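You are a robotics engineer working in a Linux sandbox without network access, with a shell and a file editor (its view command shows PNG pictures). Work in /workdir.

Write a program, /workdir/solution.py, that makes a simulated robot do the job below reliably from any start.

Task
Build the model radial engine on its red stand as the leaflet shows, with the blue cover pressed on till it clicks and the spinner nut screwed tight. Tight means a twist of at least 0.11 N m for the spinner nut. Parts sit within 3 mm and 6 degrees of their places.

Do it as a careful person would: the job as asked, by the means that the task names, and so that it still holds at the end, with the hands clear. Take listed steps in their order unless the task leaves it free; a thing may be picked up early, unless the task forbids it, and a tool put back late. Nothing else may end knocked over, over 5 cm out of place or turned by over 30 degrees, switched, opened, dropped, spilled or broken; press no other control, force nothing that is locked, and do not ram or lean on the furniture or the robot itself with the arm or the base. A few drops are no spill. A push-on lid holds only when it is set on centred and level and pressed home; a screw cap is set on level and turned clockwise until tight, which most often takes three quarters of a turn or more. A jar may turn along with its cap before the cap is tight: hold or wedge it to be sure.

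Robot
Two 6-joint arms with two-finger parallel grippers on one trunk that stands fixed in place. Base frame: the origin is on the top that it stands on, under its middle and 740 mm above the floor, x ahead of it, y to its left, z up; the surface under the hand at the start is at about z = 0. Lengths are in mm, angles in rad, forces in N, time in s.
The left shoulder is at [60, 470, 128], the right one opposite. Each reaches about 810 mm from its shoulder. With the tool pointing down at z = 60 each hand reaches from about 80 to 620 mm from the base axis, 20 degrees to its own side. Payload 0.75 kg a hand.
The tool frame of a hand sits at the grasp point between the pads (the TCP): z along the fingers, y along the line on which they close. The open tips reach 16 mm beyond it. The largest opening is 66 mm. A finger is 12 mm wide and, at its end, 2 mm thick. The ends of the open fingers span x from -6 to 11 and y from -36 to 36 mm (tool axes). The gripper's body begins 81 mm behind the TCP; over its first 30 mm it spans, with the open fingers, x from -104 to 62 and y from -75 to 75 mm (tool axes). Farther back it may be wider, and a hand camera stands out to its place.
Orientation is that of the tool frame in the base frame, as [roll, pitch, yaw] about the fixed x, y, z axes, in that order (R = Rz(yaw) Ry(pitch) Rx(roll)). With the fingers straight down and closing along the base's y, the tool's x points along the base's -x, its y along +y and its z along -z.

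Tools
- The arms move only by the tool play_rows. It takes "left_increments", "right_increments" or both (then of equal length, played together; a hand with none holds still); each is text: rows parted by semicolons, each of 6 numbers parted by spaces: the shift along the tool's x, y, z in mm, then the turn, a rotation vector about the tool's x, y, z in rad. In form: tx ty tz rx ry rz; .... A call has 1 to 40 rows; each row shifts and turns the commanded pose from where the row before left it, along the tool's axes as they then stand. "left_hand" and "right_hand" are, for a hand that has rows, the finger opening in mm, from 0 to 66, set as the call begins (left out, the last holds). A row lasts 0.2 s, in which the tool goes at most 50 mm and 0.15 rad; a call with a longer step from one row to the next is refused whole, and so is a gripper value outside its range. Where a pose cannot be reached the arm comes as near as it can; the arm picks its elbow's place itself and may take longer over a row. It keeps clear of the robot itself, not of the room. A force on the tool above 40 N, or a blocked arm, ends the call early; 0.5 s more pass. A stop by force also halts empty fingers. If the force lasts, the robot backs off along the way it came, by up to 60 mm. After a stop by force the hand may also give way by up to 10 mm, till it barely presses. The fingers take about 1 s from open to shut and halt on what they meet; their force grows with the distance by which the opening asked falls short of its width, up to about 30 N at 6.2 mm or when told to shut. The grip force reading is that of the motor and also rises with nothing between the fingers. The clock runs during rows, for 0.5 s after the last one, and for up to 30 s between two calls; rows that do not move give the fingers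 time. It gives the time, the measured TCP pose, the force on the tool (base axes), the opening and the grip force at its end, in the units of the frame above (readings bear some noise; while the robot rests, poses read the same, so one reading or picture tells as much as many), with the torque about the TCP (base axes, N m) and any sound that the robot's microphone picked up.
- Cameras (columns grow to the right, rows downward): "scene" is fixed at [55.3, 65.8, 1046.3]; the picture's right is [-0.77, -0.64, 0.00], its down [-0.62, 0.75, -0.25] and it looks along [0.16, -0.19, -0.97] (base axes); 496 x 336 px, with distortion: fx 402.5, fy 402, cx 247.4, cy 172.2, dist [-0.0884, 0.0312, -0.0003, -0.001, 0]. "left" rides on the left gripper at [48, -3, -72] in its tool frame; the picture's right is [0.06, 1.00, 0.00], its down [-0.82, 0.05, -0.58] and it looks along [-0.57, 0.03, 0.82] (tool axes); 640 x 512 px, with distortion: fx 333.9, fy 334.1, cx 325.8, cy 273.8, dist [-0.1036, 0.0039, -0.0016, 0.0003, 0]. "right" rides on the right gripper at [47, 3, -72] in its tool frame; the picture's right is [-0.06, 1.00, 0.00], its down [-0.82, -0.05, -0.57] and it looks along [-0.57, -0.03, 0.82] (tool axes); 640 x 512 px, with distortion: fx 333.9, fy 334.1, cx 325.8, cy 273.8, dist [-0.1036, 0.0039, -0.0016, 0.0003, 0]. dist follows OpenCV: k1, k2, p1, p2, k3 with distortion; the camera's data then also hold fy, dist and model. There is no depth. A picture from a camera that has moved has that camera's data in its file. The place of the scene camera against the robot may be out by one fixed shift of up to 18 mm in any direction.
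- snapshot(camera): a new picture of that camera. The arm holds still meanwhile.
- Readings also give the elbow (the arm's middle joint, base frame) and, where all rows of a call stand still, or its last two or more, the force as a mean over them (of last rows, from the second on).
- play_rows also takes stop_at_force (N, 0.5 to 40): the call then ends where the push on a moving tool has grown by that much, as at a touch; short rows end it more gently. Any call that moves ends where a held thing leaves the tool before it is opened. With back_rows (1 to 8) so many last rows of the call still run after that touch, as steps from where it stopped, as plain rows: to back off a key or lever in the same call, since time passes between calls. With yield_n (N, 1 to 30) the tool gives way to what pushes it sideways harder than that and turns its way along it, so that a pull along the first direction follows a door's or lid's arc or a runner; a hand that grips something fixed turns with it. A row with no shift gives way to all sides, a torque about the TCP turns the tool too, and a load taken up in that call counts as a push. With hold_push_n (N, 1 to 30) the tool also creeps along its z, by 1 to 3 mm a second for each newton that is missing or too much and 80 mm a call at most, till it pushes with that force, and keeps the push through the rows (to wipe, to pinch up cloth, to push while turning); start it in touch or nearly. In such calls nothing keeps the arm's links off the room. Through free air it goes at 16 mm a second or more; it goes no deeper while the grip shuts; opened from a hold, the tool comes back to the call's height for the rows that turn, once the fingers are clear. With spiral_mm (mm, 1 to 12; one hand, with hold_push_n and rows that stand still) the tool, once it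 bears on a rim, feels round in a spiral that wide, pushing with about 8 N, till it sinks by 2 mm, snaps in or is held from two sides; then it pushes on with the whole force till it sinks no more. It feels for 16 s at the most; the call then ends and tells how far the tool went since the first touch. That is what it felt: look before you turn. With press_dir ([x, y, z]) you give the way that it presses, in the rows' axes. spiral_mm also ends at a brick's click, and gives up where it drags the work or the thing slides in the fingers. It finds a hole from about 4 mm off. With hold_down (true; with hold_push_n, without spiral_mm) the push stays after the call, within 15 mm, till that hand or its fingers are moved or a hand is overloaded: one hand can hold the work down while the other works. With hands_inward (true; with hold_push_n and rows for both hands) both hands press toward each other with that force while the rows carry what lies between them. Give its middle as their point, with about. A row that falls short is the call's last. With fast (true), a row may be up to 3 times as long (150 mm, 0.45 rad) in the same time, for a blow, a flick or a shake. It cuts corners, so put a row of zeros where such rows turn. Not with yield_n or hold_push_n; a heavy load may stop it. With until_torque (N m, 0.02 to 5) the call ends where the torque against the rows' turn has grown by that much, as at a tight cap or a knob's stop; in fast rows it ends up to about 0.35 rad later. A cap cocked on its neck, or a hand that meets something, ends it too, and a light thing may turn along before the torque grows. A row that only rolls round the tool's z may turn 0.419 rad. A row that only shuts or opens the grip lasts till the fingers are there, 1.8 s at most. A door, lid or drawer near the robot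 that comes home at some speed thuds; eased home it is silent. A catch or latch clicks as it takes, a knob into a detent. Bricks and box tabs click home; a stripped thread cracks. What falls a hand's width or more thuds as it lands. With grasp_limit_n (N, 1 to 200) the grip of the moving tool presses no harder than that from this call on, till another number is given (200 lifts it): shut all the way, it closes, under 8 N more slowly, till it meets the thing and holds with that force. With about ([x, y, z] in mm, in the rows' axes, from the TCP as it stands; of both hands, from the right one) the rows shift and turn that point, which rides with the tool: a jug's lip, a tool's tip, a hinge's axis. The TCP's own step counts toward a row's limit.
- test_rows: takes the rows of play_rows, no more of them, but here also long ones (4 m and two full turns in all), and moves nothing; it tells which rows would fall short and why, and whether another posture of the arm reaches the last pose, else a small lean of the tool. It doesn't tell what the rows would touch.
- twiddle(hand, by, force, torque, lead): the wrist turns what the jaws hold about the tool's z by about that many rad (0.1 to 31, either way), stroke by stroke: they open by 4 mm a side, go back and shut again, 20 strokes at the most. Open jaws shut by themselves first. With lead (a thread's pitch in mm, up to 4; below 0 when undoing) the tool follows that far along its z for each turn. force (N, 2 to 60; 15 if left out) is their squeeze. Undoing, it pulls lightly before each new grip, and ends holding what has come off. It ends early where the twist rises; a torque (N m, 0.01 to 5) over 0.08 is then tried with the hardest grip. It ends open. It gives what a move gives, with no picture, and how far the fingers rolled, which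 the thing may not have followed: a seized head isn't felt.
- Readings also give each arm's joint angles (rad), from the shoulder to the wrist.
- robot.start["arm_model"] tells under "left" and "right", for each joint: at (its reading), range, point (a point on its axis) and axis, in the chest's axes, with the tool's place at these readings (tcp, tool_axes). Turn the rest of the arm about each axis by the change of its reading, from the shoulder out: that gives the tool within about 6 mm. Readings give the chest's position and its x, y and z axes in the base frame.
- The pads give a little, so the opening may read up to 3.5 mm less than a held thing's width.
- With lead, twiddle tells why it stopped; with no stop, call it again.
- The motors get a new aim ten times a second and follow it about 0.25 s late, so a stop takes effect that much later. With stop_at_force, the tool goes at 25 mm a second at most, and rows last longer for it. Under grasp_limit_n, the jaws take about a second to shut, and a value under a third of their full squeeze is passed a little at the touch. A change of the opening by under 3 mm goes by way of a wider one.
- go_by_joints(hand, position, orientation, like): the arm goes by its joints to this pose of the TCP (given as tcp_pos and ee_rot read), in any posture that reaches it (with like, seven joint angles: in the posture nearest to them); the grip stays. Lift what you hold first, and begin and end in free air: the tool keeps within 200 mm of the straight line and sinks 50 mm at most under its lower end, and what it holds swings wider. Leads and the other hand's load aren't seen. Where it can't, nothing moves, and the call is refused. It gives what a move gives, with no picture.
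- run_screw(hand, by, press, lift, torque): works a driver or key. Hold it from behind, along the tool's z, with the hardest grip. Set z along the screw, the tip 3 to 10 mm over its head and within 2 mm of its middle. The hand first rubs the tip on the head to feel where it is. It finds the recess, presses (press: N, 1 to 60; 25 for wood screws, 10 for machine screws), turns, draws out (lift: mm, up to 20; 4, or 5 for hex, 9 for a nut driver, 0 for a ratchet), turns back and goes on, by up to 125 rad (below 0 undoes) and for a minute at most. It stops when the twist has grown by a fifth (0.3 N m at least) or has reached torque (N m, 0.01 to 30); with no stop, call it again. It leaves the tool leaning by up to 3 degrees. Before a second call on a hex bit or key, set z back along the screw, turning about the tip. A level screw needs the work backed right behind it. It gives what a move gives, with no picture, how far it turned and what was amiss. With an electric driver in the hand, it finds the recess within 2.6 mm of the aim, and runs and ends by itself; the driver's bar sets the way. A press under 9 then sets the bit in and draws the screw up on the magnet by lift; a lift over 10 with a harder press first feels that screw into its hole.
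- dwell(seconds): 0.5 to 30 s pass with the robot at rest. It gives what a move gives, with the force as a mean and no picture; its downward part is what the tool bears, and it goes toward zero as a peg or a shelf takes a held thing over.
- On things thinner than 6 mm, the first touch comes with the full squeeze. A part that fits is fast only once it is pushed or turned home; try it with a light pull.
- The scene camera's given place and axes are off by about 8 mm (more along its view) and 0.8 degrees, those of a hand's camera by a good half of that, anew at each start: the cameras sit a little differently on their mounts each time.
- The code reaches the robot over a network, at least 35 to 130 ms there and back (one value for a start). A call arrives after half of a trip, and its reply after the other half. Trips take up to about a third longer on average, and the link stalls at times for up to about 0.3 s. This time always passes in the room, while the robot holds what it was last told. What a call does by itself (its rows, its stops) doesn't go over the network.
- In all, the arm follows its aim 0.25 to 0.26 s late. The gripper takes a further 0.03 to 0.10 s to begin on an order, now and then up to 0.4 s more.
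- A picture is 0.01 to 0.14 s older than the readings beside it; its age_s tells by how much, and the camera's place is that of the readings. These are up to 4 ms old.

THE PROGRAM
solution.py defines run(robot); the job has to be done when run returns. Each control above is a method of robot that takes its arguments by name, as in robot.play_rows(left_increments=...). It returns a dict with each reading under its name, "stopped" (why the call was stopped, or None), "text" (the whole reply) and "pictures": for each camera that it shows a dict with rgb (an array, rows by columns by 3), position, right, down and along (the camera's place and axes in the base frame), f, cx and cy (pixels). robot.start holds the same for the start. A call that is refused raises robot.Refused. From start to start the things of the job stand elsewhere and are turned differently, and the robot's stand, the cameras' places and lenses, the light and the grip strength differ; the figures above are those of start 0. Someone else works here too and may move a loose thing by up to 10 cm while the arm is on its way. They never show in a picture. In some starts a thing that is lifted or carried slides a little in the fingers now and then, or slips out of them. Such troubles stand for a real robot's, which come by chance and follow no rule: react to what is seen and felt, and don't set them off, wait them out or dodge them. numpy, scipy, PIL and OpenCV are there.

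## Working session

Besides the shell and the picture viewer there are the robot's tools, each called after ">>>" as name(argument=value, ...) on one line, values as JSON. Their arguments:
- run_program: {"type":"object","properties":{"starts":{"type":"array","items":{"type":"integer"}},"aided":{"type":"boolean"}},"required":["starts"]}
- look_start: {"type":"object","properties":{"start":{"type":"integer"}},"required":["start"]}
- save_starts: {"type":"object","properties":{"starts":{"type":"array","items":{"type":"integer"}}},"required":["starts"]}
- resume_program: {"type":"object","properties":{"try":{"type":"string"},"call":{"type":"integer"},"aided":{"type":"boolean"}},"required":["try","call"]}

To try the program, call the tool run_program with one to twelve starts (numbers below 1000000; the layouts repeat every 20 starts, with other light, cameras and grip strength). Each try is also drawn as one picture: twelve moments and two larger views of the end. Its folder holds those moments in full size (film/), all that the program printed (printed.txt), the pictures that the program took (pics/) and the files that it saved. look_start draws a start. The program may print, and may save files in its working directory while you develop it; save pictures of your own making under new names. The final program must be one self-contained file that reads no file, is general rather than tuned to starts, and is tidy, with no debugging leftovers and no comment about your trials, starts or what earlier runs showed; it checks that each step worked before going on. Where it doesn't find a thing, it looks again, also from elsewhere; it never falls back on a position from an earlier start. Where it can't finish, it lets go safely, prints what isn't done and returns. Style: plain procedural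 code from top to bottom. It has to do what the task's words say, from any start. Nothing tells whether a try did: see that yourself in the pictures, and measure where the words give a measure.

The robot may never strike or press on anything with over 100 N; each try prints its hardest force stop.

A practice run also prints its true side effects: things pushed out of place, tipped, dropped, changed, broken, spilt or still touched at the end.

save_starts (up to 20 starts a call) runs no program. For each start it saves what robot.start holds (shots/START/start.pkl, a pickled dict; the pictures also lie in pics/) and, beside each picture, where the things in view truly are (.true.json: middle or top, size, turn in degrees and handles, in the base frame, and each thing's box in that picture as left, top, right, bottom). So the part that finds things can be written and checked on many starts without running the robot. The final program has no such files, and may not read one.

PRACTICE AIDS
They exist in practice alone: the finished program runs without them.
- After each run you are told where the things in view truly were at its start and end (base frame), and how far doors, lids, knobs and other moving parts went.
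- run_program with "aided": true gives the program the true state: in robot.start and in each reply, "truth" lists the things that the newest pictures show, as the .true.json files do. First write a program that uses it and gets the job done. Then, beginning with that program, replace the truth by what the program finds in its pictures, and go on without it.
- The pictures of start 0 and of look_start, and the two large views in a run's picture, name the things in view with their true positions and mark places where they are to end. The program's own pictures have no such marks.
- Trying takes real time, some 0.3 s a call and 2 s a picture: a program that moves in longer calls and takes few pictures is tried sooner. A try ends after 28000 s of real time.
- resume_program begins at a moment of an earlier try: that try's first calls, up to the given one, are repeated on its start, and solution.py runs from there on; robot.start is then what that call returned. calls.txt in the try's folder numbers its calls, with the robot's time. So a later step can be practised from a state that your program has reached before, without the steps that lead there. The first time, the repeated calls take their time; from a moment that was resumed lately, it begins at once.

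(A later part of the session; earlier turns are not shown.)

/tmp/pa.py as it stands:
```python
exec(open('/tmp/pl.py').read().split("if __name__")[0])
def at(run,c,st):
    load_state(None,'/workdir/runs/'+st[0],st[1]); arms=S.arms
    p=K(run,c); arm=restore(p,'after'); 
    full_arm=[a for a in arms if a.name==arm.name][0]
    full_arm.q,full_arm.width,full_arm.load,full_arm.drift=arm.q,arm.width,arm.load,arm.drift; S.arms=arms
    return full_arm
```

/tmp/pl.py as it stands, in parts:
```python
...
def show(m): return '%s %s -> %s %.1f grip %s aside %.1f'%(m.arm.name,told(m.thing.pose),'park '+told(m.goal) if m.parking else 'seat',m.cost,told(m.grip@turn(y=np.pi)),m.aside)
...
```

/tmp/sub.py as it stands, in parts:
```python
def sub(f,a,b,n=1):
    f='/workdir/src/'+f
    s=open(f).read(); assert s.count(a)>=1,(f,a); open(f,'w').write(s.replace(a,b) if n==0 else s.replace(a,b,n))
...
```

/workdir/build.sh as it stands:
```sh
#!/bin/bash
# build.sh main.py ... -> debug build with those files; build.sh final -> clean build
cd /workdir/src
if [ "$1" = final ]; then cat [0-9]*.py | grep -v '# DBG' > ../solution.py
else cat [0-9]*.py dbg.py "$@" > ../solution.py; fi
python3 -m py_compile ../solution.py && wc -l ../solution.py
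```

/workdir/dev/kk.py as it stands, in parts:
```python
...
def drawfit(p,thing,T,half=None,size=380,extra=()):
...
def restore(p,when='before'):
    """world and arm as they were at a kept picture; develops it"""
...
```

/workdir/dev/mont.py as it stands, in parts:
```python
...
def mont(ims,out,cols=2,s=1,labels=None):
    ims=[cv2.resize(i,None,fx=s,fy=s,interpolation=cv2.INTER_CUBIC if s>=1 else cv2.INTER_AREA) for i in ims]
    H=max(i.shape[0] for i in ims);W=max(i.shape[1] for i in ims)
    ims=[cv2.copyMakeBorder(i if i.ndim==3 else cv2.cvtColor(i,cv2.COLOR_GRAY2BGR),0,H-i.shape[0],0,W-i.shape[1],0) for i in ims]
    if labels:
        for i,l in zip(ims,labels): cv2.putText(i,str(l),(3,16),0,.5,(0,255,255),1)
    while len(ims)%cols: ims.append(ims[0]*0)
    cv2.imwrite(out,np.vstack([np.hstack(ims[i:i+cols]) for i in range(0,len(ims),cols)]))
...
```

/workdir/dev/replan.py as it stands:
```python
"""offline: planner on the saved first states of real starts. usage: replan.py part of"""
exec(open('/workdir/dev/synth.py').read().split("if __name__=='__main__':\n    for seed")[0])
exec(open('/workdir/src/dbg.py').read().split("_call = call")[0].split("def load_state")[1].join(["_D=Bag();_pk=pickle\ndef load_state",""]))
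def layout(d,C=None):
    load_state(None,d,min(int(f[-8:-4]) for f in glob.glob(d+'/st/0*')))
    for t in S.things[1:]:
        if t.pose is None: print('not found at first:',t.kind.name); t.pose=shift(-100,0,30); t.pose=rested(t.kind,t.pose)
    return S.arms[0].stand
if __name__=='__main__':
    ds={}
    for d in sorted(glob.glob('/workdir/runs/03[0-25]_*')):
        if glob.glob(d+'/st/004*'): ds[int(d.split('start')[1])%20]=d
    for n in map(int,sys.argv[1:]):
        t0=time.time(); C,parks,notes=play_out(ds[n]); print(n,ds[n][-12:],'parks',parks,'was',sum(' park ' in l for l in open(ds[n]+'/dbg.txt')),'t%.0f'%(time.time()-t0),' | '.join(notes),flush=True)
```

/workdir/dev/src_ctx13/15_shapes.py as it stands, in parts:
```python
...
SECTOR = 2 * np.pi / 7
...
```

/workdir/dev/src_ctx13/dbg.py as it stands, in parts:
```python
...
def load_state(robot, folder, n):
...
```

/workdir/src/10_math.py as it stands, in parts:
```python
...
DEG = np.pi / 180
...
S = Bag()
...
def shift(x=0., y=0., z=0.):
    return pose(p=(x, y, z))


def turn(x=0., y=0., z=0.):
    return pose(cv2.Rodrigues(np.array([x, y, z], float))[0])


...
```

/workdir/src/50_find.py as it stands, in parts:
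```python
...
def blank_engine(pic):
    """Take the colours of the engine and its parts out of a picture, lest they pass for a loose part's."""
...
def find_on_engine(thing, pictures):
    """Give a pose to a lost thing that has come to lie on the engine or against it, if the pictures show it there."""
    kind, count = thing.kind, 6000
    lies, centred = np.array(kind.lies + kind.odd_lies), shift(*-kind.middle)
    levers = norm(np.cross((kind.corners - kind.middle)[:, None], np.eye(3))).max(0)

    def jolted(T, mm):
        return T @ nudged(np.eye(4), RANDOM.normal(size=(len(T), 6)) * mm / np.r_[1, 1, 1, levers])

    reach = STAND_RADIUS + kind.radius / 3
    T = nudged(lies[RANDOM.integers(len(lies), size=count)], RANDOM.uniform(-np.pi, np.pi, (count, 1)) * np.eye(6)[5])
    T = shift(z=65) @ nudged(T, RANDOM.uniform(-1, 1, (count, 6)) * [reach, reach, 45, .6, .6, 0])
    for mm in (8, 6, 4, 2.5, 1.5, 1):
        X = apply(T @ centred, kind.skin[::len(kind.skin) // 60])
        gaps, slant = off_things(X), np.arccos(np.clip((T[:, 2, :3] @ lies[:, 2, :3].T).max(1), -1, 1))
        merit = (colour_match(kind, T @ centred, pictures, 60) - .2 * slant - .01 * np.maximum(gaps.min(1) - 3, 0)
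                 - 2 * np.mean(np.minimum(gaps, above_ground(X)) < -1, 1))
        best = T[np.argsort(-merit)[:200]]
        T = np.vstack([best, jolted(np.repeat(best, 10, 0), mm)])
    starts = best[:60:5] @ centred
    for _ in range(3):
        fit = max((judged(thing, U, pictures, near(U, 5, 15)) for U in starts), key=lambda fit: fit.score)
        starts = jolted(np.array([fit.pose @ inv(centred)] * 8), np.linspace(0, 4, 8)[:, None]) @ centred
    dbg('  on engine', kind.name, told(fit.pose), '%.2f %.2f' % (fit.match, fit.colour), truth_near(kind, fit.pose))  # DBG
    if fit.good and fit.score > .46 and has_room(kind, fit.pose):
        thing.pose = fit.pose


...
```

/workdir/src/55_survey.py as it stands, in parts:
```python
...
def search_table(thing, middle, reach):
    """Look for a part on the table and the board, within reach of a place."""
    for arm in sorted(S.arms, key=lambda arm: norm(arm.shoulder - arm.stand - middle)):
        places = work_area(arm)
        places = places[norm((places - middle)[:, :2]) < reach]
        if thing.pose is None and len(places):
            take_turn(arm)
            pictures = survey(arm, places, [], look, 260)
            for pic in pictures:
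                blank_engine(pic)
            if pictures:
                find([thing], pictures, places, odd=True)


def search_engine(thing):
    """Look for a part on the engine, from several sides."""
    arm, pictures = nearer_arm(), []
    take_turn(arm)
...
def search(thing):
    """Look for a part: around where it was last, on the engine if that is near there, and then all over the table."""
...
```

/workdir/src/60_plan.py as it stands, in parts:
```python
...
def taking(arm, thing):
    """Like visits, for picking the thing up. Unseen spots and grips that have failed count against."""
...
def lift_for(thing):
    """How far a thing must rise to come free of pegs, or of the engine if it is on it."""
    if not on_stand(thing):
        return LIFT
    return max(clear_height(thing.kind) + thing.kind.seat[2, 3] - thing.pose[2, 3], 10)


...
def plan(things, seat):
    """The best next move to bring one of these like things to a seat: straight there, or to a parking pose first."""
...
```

View /workdir/v/a.png

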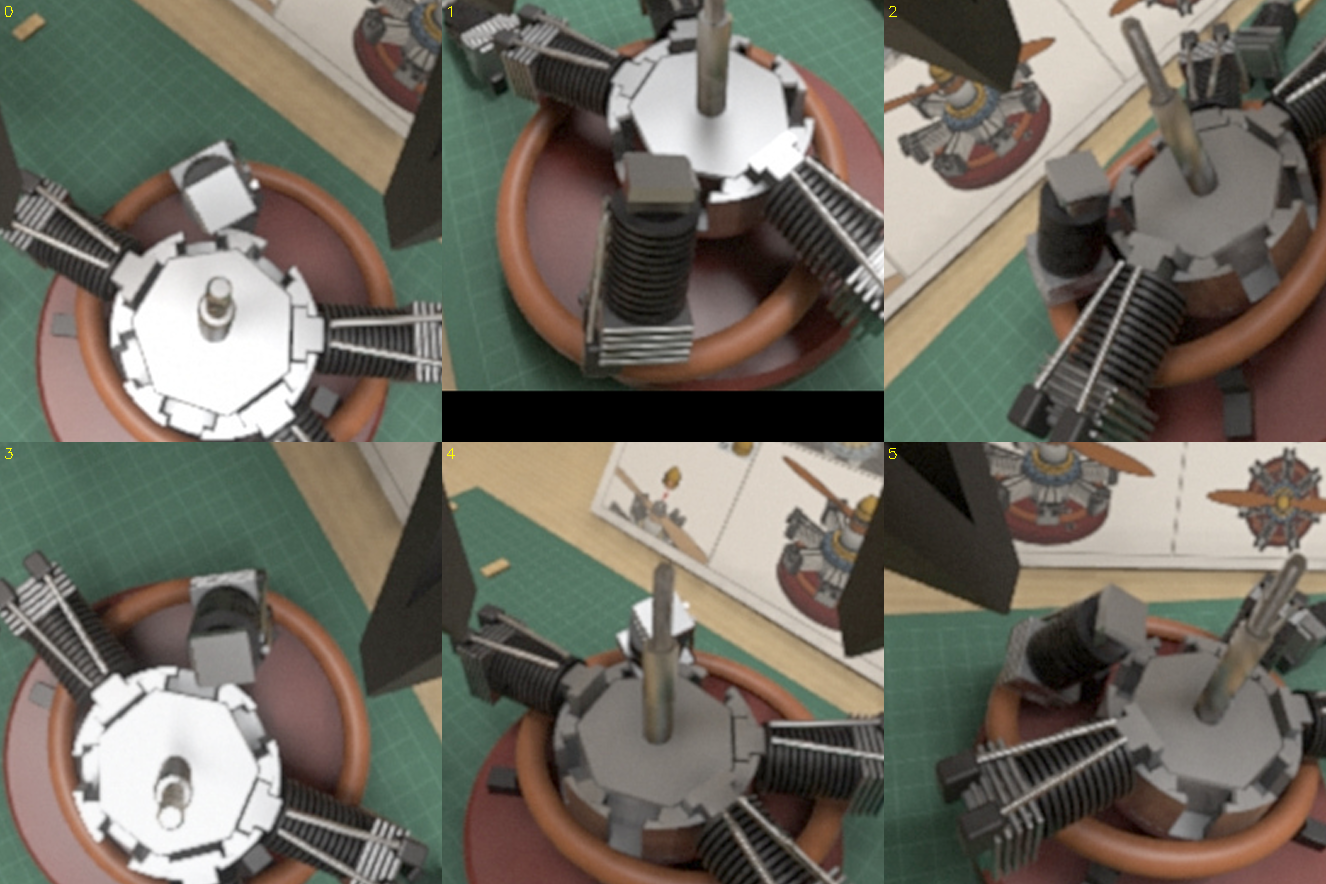

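```bash
cd /workdir; cat > /tmp/e.py <<'E'
exec(open('/tmp/sub.py').read())
sub('50_find.py','''    lies, centred = np.array(kind.lies + kind.odd_lies), shift(*-kind.middle)
''','''    head_down = [turn(y=70 * DEG) @ turn(x=roll * DEG) for roll in range(0, 360, 30)] * (kind is S.kinds.cylinder)
    lies, centred = np.array(kind.lies + kind.odd_lies + head_down), shift(*-kind.middle)
''')
sub('55_survey.py','''    if pictures:
        find_on_engine(thing, pictures)
''','''    if pictures:
        find_on_engine(thing, pictures)
    if pictures and thing.pose is None:
        for pic in pictures:
            blank_engine(pic)
        find_on_engine(thing, pictures)
''')
E
python3 /tmp/e.py; cat > /tmp/g.py <<'E'
exec(open('/tmp/pa.py').read())
run='041_start235'; ims=[]
for cs in ((745,748,751),(806,809,812),(868,871,874)):
    load_state(None,'/workdir/runs/039_start235',275); arms=S.arms
    P=[K(run,c) for c in cs]
    for p in P: restore(p,'after')
    S.arms=arms
    for t in S.things:
        if t.pose is None and t.last is not None: th=t
    th.pose=None
    find_on_engine(th,P); th.pose=None
    for p in P: blank_engine(p)
    for k in range(2):
        th.pose=None; find_on_engine(th,P)
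    if th.pose is not None:
        ims+=[drawfit(p,th,th.pose,half=110) for p in P]
        takes = np.array([taking(arm, th) for arm in S.arms]); print('takes',takes.min(), np.isfinite(takes).sum())
        print(show(plan([th],turn(z=SECTOR)@th.kind.seat)))
if ims: mont(ims,'/workdir/v/a.png',3,1,list(range(len(ims))))
E
./py /tmp/g.py; cat /tmp/r1.txt
```

```text
  on engine finned cylinder (37.8 34.2 59.5 | 31.6 72.9 4.5) 0.51 0.89 
  on engine finned cylinder (37.8 34.2 59.5 | 31.5 72.9 4.5) 0.51 0.83 
  on engine finned cylinder (38.1 34.4 59.4 | 105.8 65.0 -57.9) 0.45 0.81 
  on engine finned cylinder (37.6 34.5 59.8 | 31.3 72.1 4.6) 0.48 0.85 
  on engine finned cylinder (37.6 34.5 59.7 | 32.2 72.5 3.9) 0.46 0.79 
  on engine finned cylinder (37.8 34.3 59.7 | 106.7 65.8 -56.4) 0.45 0.77 
  on engine finned cylinder (37.6 34.4 59.9 | 30.8 71.8 4.8) 0.51 0.90 
  on engine finned cylinder (37.6 34.4 59.9 | 30.9 71.8 4.8) 0.51 0.83 
  on engine finned cylinder (37.7 34.1 59.6 | 107.3 65.9 -55.6) 0.47 0.81 
0 035_start220 parks 3 was 3 t53 
```

```bash
cd /workdir; cat > /tmp/e.py <<'E'
exec(open('/tmp/sub.py').read())
sub('55_survey.py','''    if pictures and thing.pose is None:
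        for pic in pictures:
            blank_engine(pic)
        find_on_engine(thing, pictures)
''','')
E
python3 /tmp/e.py; cat > /tmp/g.py <<'E'
exec(open('/tmp/pa.py').read())
run='041_start235'; ims=[]
for cs in ((745,748,751),):
    load_state(None,'/workdir/runs/039_start235',275); arms=S.arms
    P=[K(run,c) for c in cs]
    for p in P: restore(p,'after')
    S.arms=arms
    for t in S.things:
        if t.pose is None and t.last is not None: th=t
    for k in range(4):
        th.pose=None; find_on_engine(th,P)
        if th.pose is not None: T=th.pose
    th.pose=T
    takes = np.array([taking(arm, th) for arm in S.arms]); print('takes',takes.min(), np.isfinite(takes).sum(), 'lift', lift_for(th))
    print(show(plan([th],turn(z=SECTOR)@th.kind.seat)))
E
./py /tmp/g.py; cat /tmp/r1.txt
```

```text
  on engine finned cylinder (37.8 34.2 59.5 | 31.6 72.9 4.5) 0.51 0.89 
  on engine finned cylinder (38.0 34.4 59.5 | 105.7 64.8 -57.7) 0.45 0.88 
  on engine finned cylinder (38.1 34.4 59.5 | 105.6 64.9 -57.6) 0.45 0.88 
  on engine finned cylinder (35.0 28.6 55.4 | 25.6 79.4 -10.6) 0.40 0.86 
takes inf 0 lift 26.48953390320751
left (37.8 34.2 59.5 | 31.6 72.9 4.5) -> seat inf grip (-1.9 3.3 9.1 | -9.9 50.2 159.2) aside 0.0
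0 035_start220 parks 3 was 3 t53 
1 035_start221 parks 0 was 0 t51 
```

```bash
cd /workdir; grep -H "MOVE.*finned.* seat " runs/0{29,30,31,32,35,39}_*/dbg.txt | python3 -c "
import sys,re,collections
c=collections.Counter()
for l in sys.stdin:
    r=[float(v) for v in l.split('grip')[1].split('|')[1].strip(' )\n').split()]
    if r[1]<-12: c[int(re.search(r'start(\d+)',l)[1])%20]+=1
print(sorted(c.items()))"; timeout 560 ./py replan.py 19 18 17 16 15 14 13 12 11 10 > /tmp/r2.txt 2>&1; cat /tmp/r1.txt /tmp/r2.txt
```

```text
[(2, 1), (3, 2), (4, 1), (12, 1), (15, 1), (17, 6), (18, 3)]
0 035_start220 parks 3 was 3 t53 
1 035_start221 parks 0 was 0 t51 
2 032_start162 parks 0 was 0 t53 
3 032_start163 parks 2 was 1 t55 
4 032_start164 parks 2 was 3 t55 
5 030_start145 parks 2 was 1 t54 
6 030_start146 parks 0 was 0 t47 
7 030_start147 parks 1 was 3 t46 
8 030_start148 parks 0 was 0 t44 
9 030_start149 parks 0 was 0 t45 
19 035_start219 parks 0 was 1 t54 drag
18 035_start218 parks 2 was 5 t52 
17 035_start217 parks 4 was 5 t53 
16 035_start216 parks 3 was 3 t53 
not found at first: wooden propeller
15 035_start215 parks 3 was 5 t56 
14 035_start214 parks 1 was 4 t50 
13 035_start213 parks 0 was 8 t47 
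12 035_start212 parks 1 was 4 t44 
11 030_start151 parks 2 was 2 t45 
10 030_start150 parks 0 was 0 t45 
```

```bash
cd /workdir; ./build.sh; cp -r src dev/src_run042
```

```text
2425 ../solution.py
```

>>> run_program(starts=[252,253,255,257,258,259,260,262,263,264,265,271])

```text
start 252: the program ran to its end; ended at 1052 s after 640 calls; force stops 0; side effects: none; picture: runs/042_start252/film.png
truly, at the start (base frame, mm): exhaust ring middle [401.0, -196.0, 23.0], turned -90.0 degrees; finned cylinder middle [437.0, 237.0, 25.0], turned -90.0 degrees; finned cylinder middle [279.0, 208.0, 25.0], turned 162.0 degrees; finned cylinder middle [204.0, 139.0, 25.0], turned 31.0 degrees; finned cylinder middle [432.0, 125.0, 25.0], turned 97.0 degrees; finned cylinder middle [203.0, 277.0, 25.0], turned -70.0 degrees; finned cylinder middle [153.0, 70.0, 12.0], turned 61.0 degrees; finned cylinder middle [351.0, 152.0, 25.0], turned 130.0 degrees; ignition ring middle [289.0, -232.0, 23.0], turned -90.0 degrees; gear housing middle [340.0, -297.0, 9.0], turned 130.0 degrees; wooden propeller middle [427.0, 319.0, 6.0], turned -5.0 degrees; hub spacer middle [223.0, -128.0, 22.0], turned -90.0 degrees; blue cover middle [154.0, -273.0, 10.0], turned -69.0 degrees; spinner nut middle [223.0, -184.0, 30.0], turned -90.0 degrees; crankcase middle [373.0, 0.0, 73.0], turned -90.0 degrees; engine project board middle [335.0, 0.0, 13.0], turned -90.0 degrees
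truly, at the end (base frame, mm): exhaust ring middle [373.0, -1.0, 38.0], turned 26.0 degrees; finned cylinder middle [361.0, -53.0, 59.0], turned -104.0 degrees; finned cylinder middle [362.0, 52.0, 59.0], turned 102.0 degrees; finned cylinder middle [406.0, -43.0, 59.0], turned -52.0 degrees; finned cylinder middle [408.0, 40.0, 59.0], turned 51.0 degrees; finned cylinder middle [427.0, -2.0, 59.0], turned -1.0 degrees; finned cylinder middle [325.0, -23.0, 59.0], turned -155.0 degrees; finned cylinder middle [326.0, 23.0, 59.0], turned 153.0 degrees; ignition ring middle [373.0, 0.0, 78.0], turned -156.0 degrees; gear housing middle [374.0, -1.0, 96.0], turned -100.0 degrees; wooden propeller middle [374.0, -1.0, 113.0], turned 89.0 degrees; hub spacer middle [374.0, -1.0, 123.0], turned 101.0 degrees; blue cover middle [374.0, -1.0, 77.0], turned 52.0 degrees; spinner nut middle [374.0, -1.0, 139.0], turned 36.0 degrees; red tape gun middle [369.0, -556.0, 29.0], turned 10.0 degrees; address label middle [360.0, -740.0, 75.0], turned -90.0 degrees
The nut has stood up to a twist of 0.23 N m.
The engine is built.

start 253: the program ran to its end; ended at 1126 s after 672 calls; force stops 0; side effects: none; picture: runs/042_start253/film.png
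truly, at the start (base frame, mm): exhaust ring middle [401.0, -246.0, 23.0], turned -90.0 degrees; finned cylinder middle [326.0, 166.0, 25.0], turned -174.0 degrees; finned cylinder middle [157.0, 51.0, 14.0], turned -49.0 degrees; finned cylinder middle [169.0, 126.0, 14.0], turned -10.0 degrees; finned cylinder middle [359.0, 278.0, 14.0], turned 34.0 degrees; finned cylinder middle [237.0, 245.0, 20.0], turned 129.0 degrees; finned cylinder middle [486.0, 250.0, 14.0], turned -178.0 degrees; finned cylinder middle [240.0, 50.0, 25.0], turned 123.0 degrees; ignition ring middle [289.0, -282.0, 23.0], turned -90.0 degrees; gear housing middle [231.0, -109.0, 20.0], turned 113.0 degrees; wooden propeller middle [165.0, -183.0, 6.0], turned 97.0 degrees; hub spacer middle [223.0, -178.0, 22.0], turned -90.0 degrees; blue cover middle [371.0, 96.0, 23.0], turned -76.0 degrees; spinner nut middle [223.0, -234.0, 30.0], turned -90.0 degrees; crankcase middle [373.0, -50.0, 73.0], turned -90.0 degrees; engine project board middle [335.0, -50.0, 13.0], turned -90.0 degrees
truly, at the end (base frame, mm): exhaust ring middle [373.0, -50.0, 38.0], turned 33.0 degrees; finned cylinder middle [325.0, -27.0, 59.0], turned 154.0 degrees; finned cylinder middle [407.0, -92.0, 59.0], turned -51.0 degrees; finned cylinder middle [361.0, 2.0, 59.0], turned 103.0 degrees; finned cylinder middle [361.0, -102.0, 59.0], turned -103.0 degrees; finned cylinder middle [325.0, -73.0, 59.0], turned -154.0 degrees; finned cylinder middle [407.0, -8.0, 59.0], turned 51.0 degrees; finned cylinder middle [427.0, -50.0, 59.0], turned 0.0 degrees; ignition ring middle [373.0, -50.0, 78.0], turned -165.0 degrees; gear housing middle [373.0, -50.0, 96.0], turned -134.0 degrees; wooden propeller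 middle [373.0, -50.0, 113.0], turned 90.0 degrees; hub spacer middle [373.0, -50.0, 123.0], turned 33.0 degrees; blue cover middle [373.0, -50.0, 77.0], turned 56.0 degrees; spinner nut middle [373.0, -50.0, 139.0], turned 176.0 degrees; red tape gun middle [369.0, -606.0, 29.0], turned 10.0 degrees; address label middle [360.0, -790.0, 75.0], turned -90.0 degrees
Trying again: the finned cylinder is not where it was
The nut has stood up to a twist of 0.20 N m.
The engine is built.

start 255: the program ran to its end; ended at 1185 s after 718 calls; force stops 0; side effects: none; picture: runs/042_start255/film.png
truly, at the start (base frame, mm): exhaust ring middle [401.0, -146.0, 23.0], turned -90.0 degrees; finned cylinder middle [238.0, 346.0, 18.0], turned 61.0 degrees; finned cylinder middle [487.0, 352.0, 14.0], turned -156.0 degrees; finned cylinder middle [171.0, 79.0, 14.0], turned -64.0 degrees; finned cylinder middle [358.0, 368.0, 14.0], turned -161.0 degrees; finned cylinder middle [330.0, 155.0, 25.0], turned 156.0 degrees; finned cylinder middle [171.0, 165.0, 14.0], turned -109.0 degrees; finned cylinder middle [193.0, 347.0, 20.0], turned 112.0 degrees; ignition ring middle [289.0, -182.0, 23.0], turned -90.0 degrees; gear housing middle [186.0, -247.0, 9.0], turned -4.0 degrees; wooden propeller middle [231.0, 98.0, 24.0], turned -90.0 degrees; hub spacer middle [223.0, -78.0, 22.0], turned -90.0 degrees; blue cover middle [293.0, -86.0, 28.0], turned -90.0 degrees; spinner nut middle [223.0, -134.0, 30.0], turned -90.0 degrees; crankcase middle [373.0, 50.0, 73.0], turned -90.0 degrees; engine project board middle [335.0, 50.0, 13.0], turned -90.0 degrees
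truly, at the end (base frame, mm): exhaust ring middle [373.0, 50.0, 38.0], turned 92.0 degrees; finned cylinder middle [324.0, 27.0, 59.0], turned -155.0 degrees; finned cylinder middle [426.0, 49.0, 59.0], turned -1.0 degrees; finned cylinder middle [406.0, 8.0, 59.0], turned -52.0 degrees; finned cylinder middle [407.0, 91.0, 59.0], turned 51.0 degrees; finned cylinder middle [361.0, 102.0, 59.0], turned 102.0 degrees; finned cylinder middle [360.0, -2.0, 59.0], turned -104.0 degrees; finned cylinder middle [324.0, 73.0, 59.0], turned 154.0 degrees; ignition ring middle [372.0, 49.0, 78.0], turned -104.0 degrees; gear housing middle [373.0, 50.0, 96.0], turned -149.0 degrees; wooden propeller middle [373.0, 49.0, 113.0], turned -91.0 degrees; hub spacer middle [373.0, 49.0, 123.0], turned -20.0 degrees; blue cover middle [372.0, 50.0, 77.0], turned -123.0 degrees; spinner nut middle [372.0, 50.0, 139.0], turned -69.0 degrees; red tape gun middle [369.0, -506.0, 29.0], turned 10.0 degrees; address label middle [360.0, -690.0, 75.0], turned -90.0 degrees
Trying again: the finned cylinder is not where it was
The nut has stood up to a twist of 0.18 N m.
The engine is built.

start 257: the program ran to its end; ended at 1197 s after 744 calls; force stops 0; side effects: none; picture: runs/042_start257/film.png
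truly, at the start (base frame, mm): exhaust ring middle [401.0, -246.0, 23.0], turned -90.0 degrees; finned cylinder middle [357.0, 283.0, 14.0], turned -107.0 degrees; finned cylinder middle [472.0, 272.0, 14.0], turned -25.0 degrees; finned cylinder middle [342.0, 206.0, 25.0], turned -4.0 degrees; finned cylinder middle [157.0, 211.0, 14.0], turned -33.0 degrees; finned cylinder middle [365.0, 91.0, 25.0], turned 59.0 degrees; finned cylinder middle [416.0, 199.0, 25.0], turned 141.0 degrees; finned cylinder middle [299.0, 103.0, 25.0], turned -90.0 degrees; ignition ring middle [289.0, -282.0, 23.0], turned -90.0 degrees; gear housing middle [133.0, -298.0, 9.0], turned 15.0 degrees; wooden propeller middle [231.0, -2.0, 24.0], turned -90.0 degrees; hub spacer middle [223.0, -178.0, 22.0], turned -90.0 degrees; blue cover middle [322.0, -360.0, 16.0], turned 96.0 degrees; spinner nut middle [223.0, -234.0, 30.0], turned -90.0 degrees; crankcase middle [373.0, -50.0, 73.0], turned -90.0 degrees; engine project board middle [335.0, -50.0, 13.0], turned -90.0 degrees
truly, at the end (base frame, mm): exhaust ring middle [373.0, -50.0, 38.0], turned -82.0 degrees; finned cylinder middle [325.0, -73.0, 59.0], turned -154.0 degrees; finned cylinder middle [427.0, -50.0, 59.0], turned 0.0 degrees; finned cylinder middle [406.0, -92.0, 59.0], turned -51.0 degrees; finned cylinder middle [361.0, 2.0, 59.0], turned 103.0 degrees; finned cylinder middle [361.0, -102.0, 59.0], turned -103.0 degrees; finned cylinder middle [325.0, -27.0, 59.0], turned 154.0 degrees; finned cylinder middle [407.0, -8.0, 59.0], turned 51.0 degrees; ignition ring middle [373.0, -50.0, 78.0], turned -84.0 degrees; gear housing middle [373.0, -50.0, 96.0], turned -71.0 degrees; wooden propeller middle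 [373.0, -50.0, 113.0], turned 90.0 degrees; hub spacer middle [373.0, -50.0, 123.0], turned 80.0 degrees; blue cover middle [373.0, -50.0, 77.0], turned -71.0 degrees; spinner nut middle [373.0, -50.0, 139.0], turned -13.0 degrees; red tape gun middle [369.0, -606.0, 29.0], turned 10.0 degrees; address label middle [360.0, -790.0, 75.0], turned -90.0 degrees
Trying again: the finned cylinder has shifted
The nut has stood up to a twist of 0.26 N m.
The engine is built.

start 258: the program ran to its end; ended at 1124 s after 746 calls; force stops 0; side effects: none; picture: runs/042_start258/film.png
truly, at the start (base frame, mm): exhaust ring middle [351.0, -196.0, 23.0], turned -90.0 degrees; finned cylinder middle [473.0, 274.0, 14.0], turned -115.0 degrees; finned cylinder middle [281.0, 240.0, 25.0], turned -55.0 degrees; finned cylinder middle [181.0, 315.0, 12.0], turned -31.0 degrees; finned cylinder middle [111.0, -19.0, 14.0], turned -99.0 degrees; finned cylinder middle [405.0, 127.0, 25.0], turned -148.0 degrees; finned cylinder middle [369.0, 303.0, 18.0], turned 122.0 degrees; finned cylinder middle [192.0, 132.0, 25.0], turned -82.0 degrees; ignition ring middle [239.0, -232.0, 23.0], turned -90.0 degrees; gear housing middle [91.0, -103.0, 9.0], turned -60.0 degrees; wooden propeller middle [98.0, 169.0, 6.0], turned -88.0 degrees; hub spacer middle [173.0, -128.0, 22.0], turned -90.0 degrees; blue cover middle [160.0, -274.0, 23.0], turned -52.0 degrees; spinner nut middle [173.0, -184.0, 30.0], turned -90.0 degrees; crankcase middle [323.0, 0.0, 73.0], turned -90.0 degrees; engine project board middle [285.0, 0.0, 13.0], turned -90.0 degrees
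truly, at the end (base frame, mm): exhaust ring middle [323.0, 0.0, 38.0], turned 92.0 degrees; finned cylinder middle [311.0, -52.0, 59.0], turned -103.0 degrees; finned cylinder middle [357.0, 42.0, 59.0], turned 51.0 degrees; finned cylinder middle [275.0, -23.0, 59.0], turned -155.0 degrees; finned cylinder middle [275.0, 24.0, 59.0], turned 154.0 degrees; finned cylinder middle [357.0, -42.0, 59.0], turned -52.0 degrees; finned cylinder middle [312.0, 52.0, 59.0], turned 103.0 degrees; finned cylinder middle [377.0, 0.0, 59.0], turned 0.0 degrees; ignition ring middle [323.0, 0.0, 78.0], turned -100.0 degrees; gear housing middle [323.0, 0.0, 96.0], turned -29.0 degrees; wooden propeller middle [323.0, 0.0, 113.0], turned 90.0 degrees; hub spacer middle [323.0, 0.0, 123.0], turned 69.0 degrees; blue cover middle [323.0, 0.0, 77.0], turned 127.0 degrees; spinner nut middle [323.0, 0.0, 139.0], turned 81.0 degrees; red tape gun middle [319.0, -556.0, 29.0], turned 10.0 degrees; address label middle [310.0, -740.0, 75.0], turned -90.0 degrees
The nut has stood up to a twist of 0.23 N m.
The engine is built.

start 259: the program ran to its end; ended at 1039 s after 641 calls; force stops 0; side effects: none; picture: runs/042_start259/film.png
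truly, at the start (base frame, mm): exhaust ring middle [401.0, -146.0, 23.0], turned -90.0 degrees; finned cylinder middle [462.0, 254.0, 25.0], turned 88.0 degrees; finned cylinder middle [269.0, 372.0, 14.0], turned -33.0 degrees; finned cylinder middle [273.0, 275.0, 25.0], turned -149.0 degrees; finned cylinder middle [367.0, 180.0, 25.0], turned 133.0 degrees; finned cylinder middle [144.0, 200.0, 14.0], turned 161.0 degrees; finned cylinder middle [474.0, 358.0, 14.0], turned -57.0 degrees; finned cylinder middle [260.0, 184.0, 25.0], turned -47.0 degrees; ignition ring middle [289.0, -182.0, 23.0], turned -90.0 degrees; gear housing middle [143.0, -144.0, 9.0], turned -71.0 degrees; wooden propeller middle [302.0, -244.0, 6.0], turned -1.0 degrees; hub spacer middle [223.0, -78.0, 22.0], turned -90.0 degrees; blue cover middle [166.0, 26.0, 16.0], turned 20.0 degrees; spinner nut middle [223.0, -134.0, 30.0], turned -90.0 degrees; crankcase middle [373.0, 50.0, 73.0], turned -90.0 degrees; engine project board middle [335.0, 50.0, 13.0], turned -90.0 degrees
truly, at the end (base frame, mm): exhaust ring middle [373.0, 50.0, 38.0], turned -91.0 degrees; finned cylinder middle [362.0, 102.0, 59.0], turned 103.0 degrees; finned cylinder middle [406.0, 7.0, 59.0], turned -52.0 degrees; finned cylinder middle [361.0, -3.0, 59.0], turned -103.0 degrees; finned cylinder middle [325.0, 27.0, 59.0], turned -155.0 degrees; finned cylinder middle [427.0, 49.0, 59.0], turned 0.0 degrees; finned cylinder middle [325.0, 73.0, 59.0], turned 154.0 degrees; finned cylinder middle [407.0, 91.0, 59.0], turned 51.0 degrees; ignition ring middle [373.0, 49.0, 78.0], turned -99.0 degrees; gear housing middle [373.0, 50.0, 96.0], turned 143.0 degrees; wooden propeller middle [373.0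, 50.0, 113.0], turned 90.0 degrees; hub spacer middle [373.0, 49.0, 123.0], turned -30.0 degrees; blue cover middle [373.0, 50.0, 77.0], turned 168.0 degrees; spinner nut middle [373.0, 50.0, 139.0], turned -61.0 degrees; red tape gun middle [369.0, -506.0, 29.0], turned 10.0 degrees; address label middle [360.0, -690.0, 75.0], turned -90.0 degrees
The nut has stood up to a twist of 0.28 N m.
The engine is built.

start 260: the program ran to its end; ended at 1145 s after 701 calls; force stops 0; side effects: none; picture: runs/042_start260/film.png
truly, at the start (base frame, mm): exhaust ring middle [401.0, -246.0, 23.0], turned -90.0 degrees; finned cylinder middle [384.0, 72.0, 25.0], turned 124.0 degrees; finned cylinder middle [424.0, 163.0, 25.0], turned -12.0 degrees; finned cylinder middle [346.0, 150.0, 25.0], turned 77.0 degrees; finned cylinder middle [173.0, 22.0, 14.0], turned -78.0 degrees; finned cylinder middle [456.0, 100.0, 25.0], turned 46.0 degrees; finned cylinder middle [299.0, 50.0, 25.0], turned -177.0 degrees; finned cylinder middle [166.0, -124.0, 12.0], turned -90.0 degrees; ignition ring middle [289.0, -282.0, 23.0], turned -90.0 degrees; gear housing middle [194.0, -344.0, 15.0], turned 57.0 degrees; wooden propeller middle [185.0, 220.0, 12.0], turned -87.0 degrees; hub spacer middle [223.0, -178.0, 22.0], turned -90.0 degrees; blue cover middle [293.0, -186.0, 28.0], turned -90.0 degrees; spinner nut middle [223.0, -234.0, 30.0], turned -90.0 degrees; crankcase middle [373.0, -50.0, 73.0], turned -90.0 degrees; engine project board middle [335.0, -50.0, 13.0], turned -90.0 degrees
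truly, at the end (base frame, mm): exhaust ring middle [372.0, -51.0, 38.0], turned 93.0 degrees; finned cylinder middle [362.0, 1.0, 59.0], turned 102.0 degrees; finned cylinder middle [359.0, -103.0, 59.0], turned -104.0 degrees; finned cylinder middle [407.0, -11.0, 59.0], turned 50.0 degrees; finned cylinder middle [405.0, -94.0, 59.0], turned -53.0 degrees; finned cylinder middle [325.0, -27.0, 59.0], turned 153.0 degrees; finned cylinder middle [426.0, -53.0, 59.0], turned -1.0 degrees; finned cylinder middle [324.0, -74.0, 59.0], turned -156.0 degrees; ignition ring middle [372.0, -51.0, 78.0], turned -120.0 degrees; gear housing middle [373.0, -51.0, 96.0], turned -130.0 degrees; wooden propeller middle [373.0, -52.0, 113.0], turned 88.0 degrees; hub spacer middle [373.0, -52.0, 123.0], turned -179.0 degrees; blue cover middle [372.0, -51.0, 77.0], turned 159.0 degrees; spinner nut middle [372.0, -51.0, 139.0], turned -134.0 degrees; red tape gun middle [369.0, -606.0, 29.0], turned 10.0 degrees; address label middle [360.0, -790.0, 75.0], turned -90.0 degrees
The nut has stood up to a twist of 0.26 N m.
The engine is built.

start 262: the program ran to its end; ended at 968 s after 611 calls; force stops 0; side effects: none; picture: runs/042_start262/film.png
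truly, at the start (base frame, mm): exhaust ring middle [401.0, -146.0, 23.0], turned -90.0 degrees; finned cylinder middle [185.0, 297.0, 21.0], turned -148.0 degrees; finned cylinder middle [361.0, 196.0, 25.0], turned -97.0 degrees; finned cylinder middle [156.0, 56.0, 14.0], turned 105.0 degrees; finned cylinder middle [153.0, 148.0, 14.0], turned -90.0 degrees; finned cylinder middle [498.0, 351.0, 14.0], turned -63.0 degrees; finned cylinder middle [255.0, 376.0, 14.0], turned -26.0 degrees; finned cylinder middle [396.0, 317.0, 25.0], turned -88.0 degrees; ignition ring middle [289.0, -182.0, 23.0], turned -90.0 degrees; gear housing middle [167.0, -45.0, 9.0], turned 172.0 degrees; wooden propeller middle [231.0, 98.0, 24.0], turned -90.0 degrees; hub spacer middle [223.0, -78.0, 22.0], turned -90.0 degrees; blue cover middle [192.0, -260.0, 16.0], turned -96.0 degrees; spinner nut middle [223.0, -134.0, 30.0], turned -90.0 degrees; crankcase middle [373.0, 50.0, 73.0], turned -90.0 degrees; engine project board middle [335.0, 50.0, 13.0], turned -90.0 degrees
truly, at the end (base frame, mm): exhaust ring middle [373.0, 50.0, 38.0], turned 88.0 degrees; finned cylinder middle [325.0, 73.0, 59.0], turned 154.0 degrees; finned cylinder middle [361.0, 102.0, 59.0], turned 103.0 degrees; finned cylinder middle [406.0, 8.0, 59.0], turned -52.0 degrees; finned cylinder middle [427.0, 49.0, 59.0], turned 0.0 degrees; finned cylinder middle [325.0, 27.0, 59.0], turned -155.0 degrees; finned cylinder middle [407.0, 91.0, 59.0], turned 51.0 degrees; finned cylinder middle [361.0, -2.0, 59.0], turned -103.0 degrees; ignition ring middle [373.0, 50.0, 78.0], turned 75.0 degrees; gear housing middle [373.0, 49.0, 96.0], turned -120.0 degrees; wooden propeller middle [373.0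, 50.0, 113.0], turned -90.0 degrees; hub spacer middle [373.0, 49.0, 123.0], turned -11.0 degrees; blue cover middle [373.0, 50.0, 77.0], turned 94.0 degrees; spinner nut middle [373.0, 50.0, 139.0], turned -164.0 degrees; red tape gun middle [369.0, -506.0, 29.0], turned 10.0 degrees; address label middle [360.0, -690.0, 75.0], turned -90.0 degrees
The nut has stood up to a twist of 0.22 N m.
The engine is built.

start 263: the program ran to its end; ended at 1296 s after 799 calls; force stops 3, the hardest at 47 N; side effects: none; picture: runs/042_start263/film.png
truly, at the start (base frame, mm): exhaust ring middle [401.0, -196.0, 23.0], turned -90.0 degrees; finned cylinder middle [435.0, 140.0, 25.0], turned -15.0 degrees; finned cylinder middle [458.0, 333.0, 14.0], turned -87.0 degrees; finned cylinder middle [378.0, 246.0, 26.0], turned -134.0 degrees; finned cylinder middle [509.0, 267.0, 14.0], turned 12.0 degrees; finned cylinder middle [177.0, -31.0, 14.0], turned -100.0 degrees; finned cylinder middle [308.0, 168.0, 27.0], turned -35.0 degrees; finned cylinder middle [259.0, 310.0, 14.0], turned -123.0 degrees; ignition ring middle [289.0, -232.0, 23.0], turned -90.0 degrees; gear housing middle [161.0, -203.0, 9.0], turned 51.0 degrees; wooden propeller middle [188.0, 165.0, 13.0], turned -91.0 degrees; hub spacer middle [223.0, -128.0, 22.0], turned -90.0 degrees; blue cover middle [293.0, -136.0, 28.0], turned -90.0 degrees; spinner nut middle [223.0, -184.0, 30.0], turned -90.0 degrees; crankcase middle [373.0, 0.0, 73.0], turned -90.0 degrees; engine project board middle [335.0, 0.0, 13.0], turned -90.0 degrees
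truly, at the end (base frame, mm): exhaust ring middle [373.0, -1.0, 38.0], turned 29.0 degrees; finned cylinder middle [361.0, 52.0, 59.0], turned 103.0 degrees; finned cylinder middle [407.0, 41.0, 59.0], turned 51.0 degrees; finned cylinder middle [325.0, 23.0, 59.0], turned 154.0 degrees; finned cylinder middle [325.0, -23.0, 59.0], turned -155.0 degrees; finned cylinder middle [361.0, -53.0, 59.0], turned -103.0 degrees; finned cylinder middle [406.0, -42.0, 59.0], turned -52.0 degrees; finned cylinder middle [427.0, -1.0, 59.0], turned 0.0 degrees; ignition ring middle [373.0, 0.0, 78.0], turned -160.0 degrees; gear housing middle [373.0, 0.0, 96.0], turned 161.0 degrees; wooden propeller middle [373.0, -1.0, 113.0], turned 90.0 degrees; hub spacer middle [373.0, -1.0, 123.0], turned -104.0 degrees; blue cover middle [373.0, 0.0, 77.0], turned 33.0 degrees; spinner nut middle [373.0, 0.0, 139.0], turned 12.0 degrees; red tape gun middle [369.0, -556.0, 29.0], turned 10.0 degrees; address label middle [360.0, -740.0, 75.0], turned -90.0 degrees
Trying again: the finned cylinder slipped out of the fingers
The nut has stood up to a twist of 0.21 N m.
The engine is built.

start 264: the program ran to its end; ended at 1141 s after 711 calls; force stops 0; side effects: none; picture: runs/042_start264/film.png
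truly, at the start (base frame, mm): exhaust ring middle [351.0, -246.0, 23.0], turned -90.0 degrees; finned cylinder middle [415.0, 181.0, 25.0], turned -115.0 degrees; finned cylinder middle [385.0, 276.0, 14.0], turned 87.0 degrees; finned cylinder middle [320.0, 180.0, 25.0], turned -84.0 degrees; finned cylinder middle [171.0, -107.0, 25.0], turned 158.0 degrees; finned cylinder middle [292.0, 113.0, 25.0], turned 165.0 degrees; finned cylinder middle [321.0, 274.0, 14.0], turned -161.0 degrees; finned cylinder middle [476.0, 211.0, 14.0], turned -93.0 degrees; ignition ring middle [239.0, -282.0, 23.0], turned -90.0 degrees; gear housing middle [99.0, -112.0, 9.0], turned 99.0 degrees; wooden propeller middle [135.0, 74.0, 12.0], turned -90.0 degrees; hub spacer middle [173.0, -178.0, 22.0], turned -90.0 degrees; blue cover middle [243.0, -186.0, 28.0], turned -90.0 degrees; spinner nut middle [173.0, -234.0, 30.0], turned -90.0 degrees; crankcase middle [323.0, -50.0, 73.0], turned -90.0 degrees; engine project board middle [285.0, -50.0, 13.0], turned -90.0 degrees
truly, at the end (base frame, mm): exhaust ring middle [323.0, -50.0, 38.0], turned 86.0 degrees; finned cylinder middle [312.0, 3.0, 59.0], turned 102.0 degrees; finned cylinder middle [357.0, -92.0, 59.0], turned -52.0 degrees; finned cylinder middle [357.0, -8.0, 59.0], turned 51.0 degrees; finned cylinder middle [377.0, -50.0, 59.0], turned 0.0 degrees; finned cylinder middle [275.0, -26.0, 59.0], turned 154.0 degrees; finned cylinder middle [311.0, -102.0, 59.0], turned -103.0 degrees; finned cylinder middle [275.0, -73.0, 59.0], turned -155.0 degrees; ignition ring middle [323.0, -49.0, 78.0], turned 49.0 degrees; gear housing middle [324.0, -50.0, 96.0], turned -142.0 degrees; wooden propeller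 middle [323.0, -50.0, 113.0], turned -90.0 degrees; hub spacer middle [323.0, -50.0, 123.0], turned -81.0 degrees; blue cover middle [323.0, -50.0, 77.0], turned -83.0 degrees; spinner nut middle [323.0, -50.0, 139.0], turned -160.0 degrees; red tape gun middle [319.0, -606.0, 29.0], turned 10.0 degrees; address label middle [310.0, -790.0, 75.0], turned -90.0 degrees
Trying again: the finned cylinder is not where it was
The nut has stood up to a twist of 0.25 N m.
The engine is built.

start 265: the program ran to its end; ended at 1111 s after 688 calls; force stops 0; side effects: none; picture: runs/042_start265/film.png
truly, at the start (base frame, mm): exhaust ring middle [351.0, -196.0, 23.0], turned -90.0 degrees; finned cylinder middle [462.0, 261.0, 14.0], turned 161.0 degrees; finned cylinder middle [126.0, 264.0, 14.0], turned -105.0 degrees; finned cylinder middle [359.0, 328.0, 14.0], turned 97.0 degrees; finned cylinder middle [221.0, 313.0, 12.0], turned 177.0 degrees; finned cylinder middle [358.0, 189.0, 25.0], turned 45.0 degrees; finned cylinder middle [119.0, 154.0, 14.0], turned 116.0 degrees; finned cylinder middle [280.0, 182.0, 25.0], turned 77.0 degrees; ignition ring middle [239.0, -232.0, 23.0], turned -90.0 degrees; gear housing middle [116.0, -300.0, 9.0], turned 66.0 degrees; wooden propeller middle [181.0, 48.0, 24.0], turned -90.0 degrees; hub spacer middle [173.0, -128.0, 22.0], turned -90.0 degrees; blue cover middle [108.0, -155.0, 10.0], turned 98.0 degrees; spinner nut middle [173.0, -184.0, 30.0], turned -90.0 degrees; crankcase middle [323.0, 0.0, 73.0], turned -90.0 degrees; engine project board middle [285.0, 0.0, 13.0], turned -90.0 degrees
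truly, at the end (base frame, mm): exhaust ring middle [323.0, 0.0, 38.0], turned 33.0 degrees; finned cylinder middle [312.0, 52.0, 59.0], turned 102.0 degrees; finned cylinder middle [310.0, -52.0, 59.0], turned -104.0 degrees; finned cylinder middle [357.0, 41.0, 59.0], turned 51.0 degrees; finned cylinder middle [274.0, -23.0, 59.0], turned -155.0 degrees; finned cylinder middle [376.0, -1.0, 59.0], turned -1.0 degrees; finned cylinder middle [275.0, 24.0, 59.0], turned 153.0 degrees; finned cylinder middle [356.0, -42.0, 59.0], turned -52.0 degrees; ignition ring middle [323.0, 0.0, 78.0], turned -154.0 degrees; gear housing middle [323.0, 0.0, 96.0], turned -168.0 degrees; wooden propeller middle [323.0, 0.0, 113.0], turned 89.0 degrees; hub spacer middle [323.0, 0.0, 123.0], turned 127.0 degrees; blue cover middle [323.0, 0.0, 77.0], turned 52.0 degrees; spinner nut middle [323.0, 0.0, 139.0], turned -9.0 degrees; red tape gun middle [319.0, -556.0, 29.0], turned 10.0 degrees; address label middle [310.0, -740.0, 75.0], turned -90.0 degrees
The nut has stood up to a twist of 0.21 N m.
The engine is built.

start 271: the program ran to its end; ended at 1134 s after 693 calls; force stops 0; side effects: none; picture: runs/042_start271/film.png
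truly, at the start (base frame, mm): exhaust ring middle [401.0, -146.0, 23.0], turned -90.0 degrees; finned cylinder middle [424.0, 354.0, 18.0], turned 124.0 degrees; finned cylinder middle [196.0, 361.0, 14.0], turned -153.0 degrees; finned cylinder middle [278.0, 363.0, 14.0], turned 26.0 degrees; finned cylinder middle [463.0, 179.0, 25.0], turned 100.0 degrees; finned cylinder middle [516.0, 305.0, 14.0], turned -152.0 degrees; finned cylinder middle [269.0, 191.0, 25.0], turned 53.0 degrees; finned cylinder middle [248.0, 111.0, 25.0], turned 115.0 degrees; ignition ring middle [289.0, -182.0, 23.0], turned -90.0 degrees; gear housing middle [255.0, -250.0, 9.0], turned -87.0 degrees; wooden propeller middle [140.0, 76.0, 6.0], turned -76.0 degrees; hub spacer middle [223.0, -78.0, 22.0], turned -90.0 degrees; blue cover middle [248.0, 4.0, 21.0], turned 171.0 degrees; spinner nut middle [223.0, -134.0, 30.0], turned -90.0 degrees; crankcase middle [373.0, 50.0, 73.0], turned -90.0 degrees; engine project board middle [335.0, 50.0, 13.0], turned -90.0 degrees
truly, at the end (base frame, mm): exhaust ring middle [373.0, 50.0, 38.0], turned 91.0 degrees; finned cylinder middle [361.0, -2.0, 59.0], turned -103.0 degrees; finned cylinder middle [361.0, 102.0, 59.0], turned 103.0 degrees; finned cylinder middle [406.0, 8.0, 59.0], turned -52.0 degrees; finned cylinder middle [406.0, 92.0, 59.0], turned 51.0 degrees; finned cylinder middle [324.0, 27.0, 59.0], turned -155.0 degrees; finned cylinder middle [426.0, 50.0, 59.0], turned 0.0 degrees; finned cylinder middle [325.0, 74.0, 59.0], turned 154.0 degrees; ignition ring middle [372.0, 50.0, 78.0], turned 17.0 degrees; gear housing middle [372.0, 50.0, 96.0], turned 38.0 degrees; wooden propeller middle [372.0, 50.0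, 113.0], turned -89.0 degrees; hub spacer middle [372.0, 50.0, 123.0], turned -38.0 degrees; blue cover middle [373.0, 50.0, 77.0], turned -8.0 degrees; spinner nut middle [373.0, 50.0, 139.0], turned -174.0 degrees; red tape gun middle [369.0, -506.0, 29.0], turned 10.0 degrees; address label middle [360.0, -690.0, 75.0], turned -90.0 degrees
The nut has stood up to a twist of 0.25 N m.
The engine is built.
```

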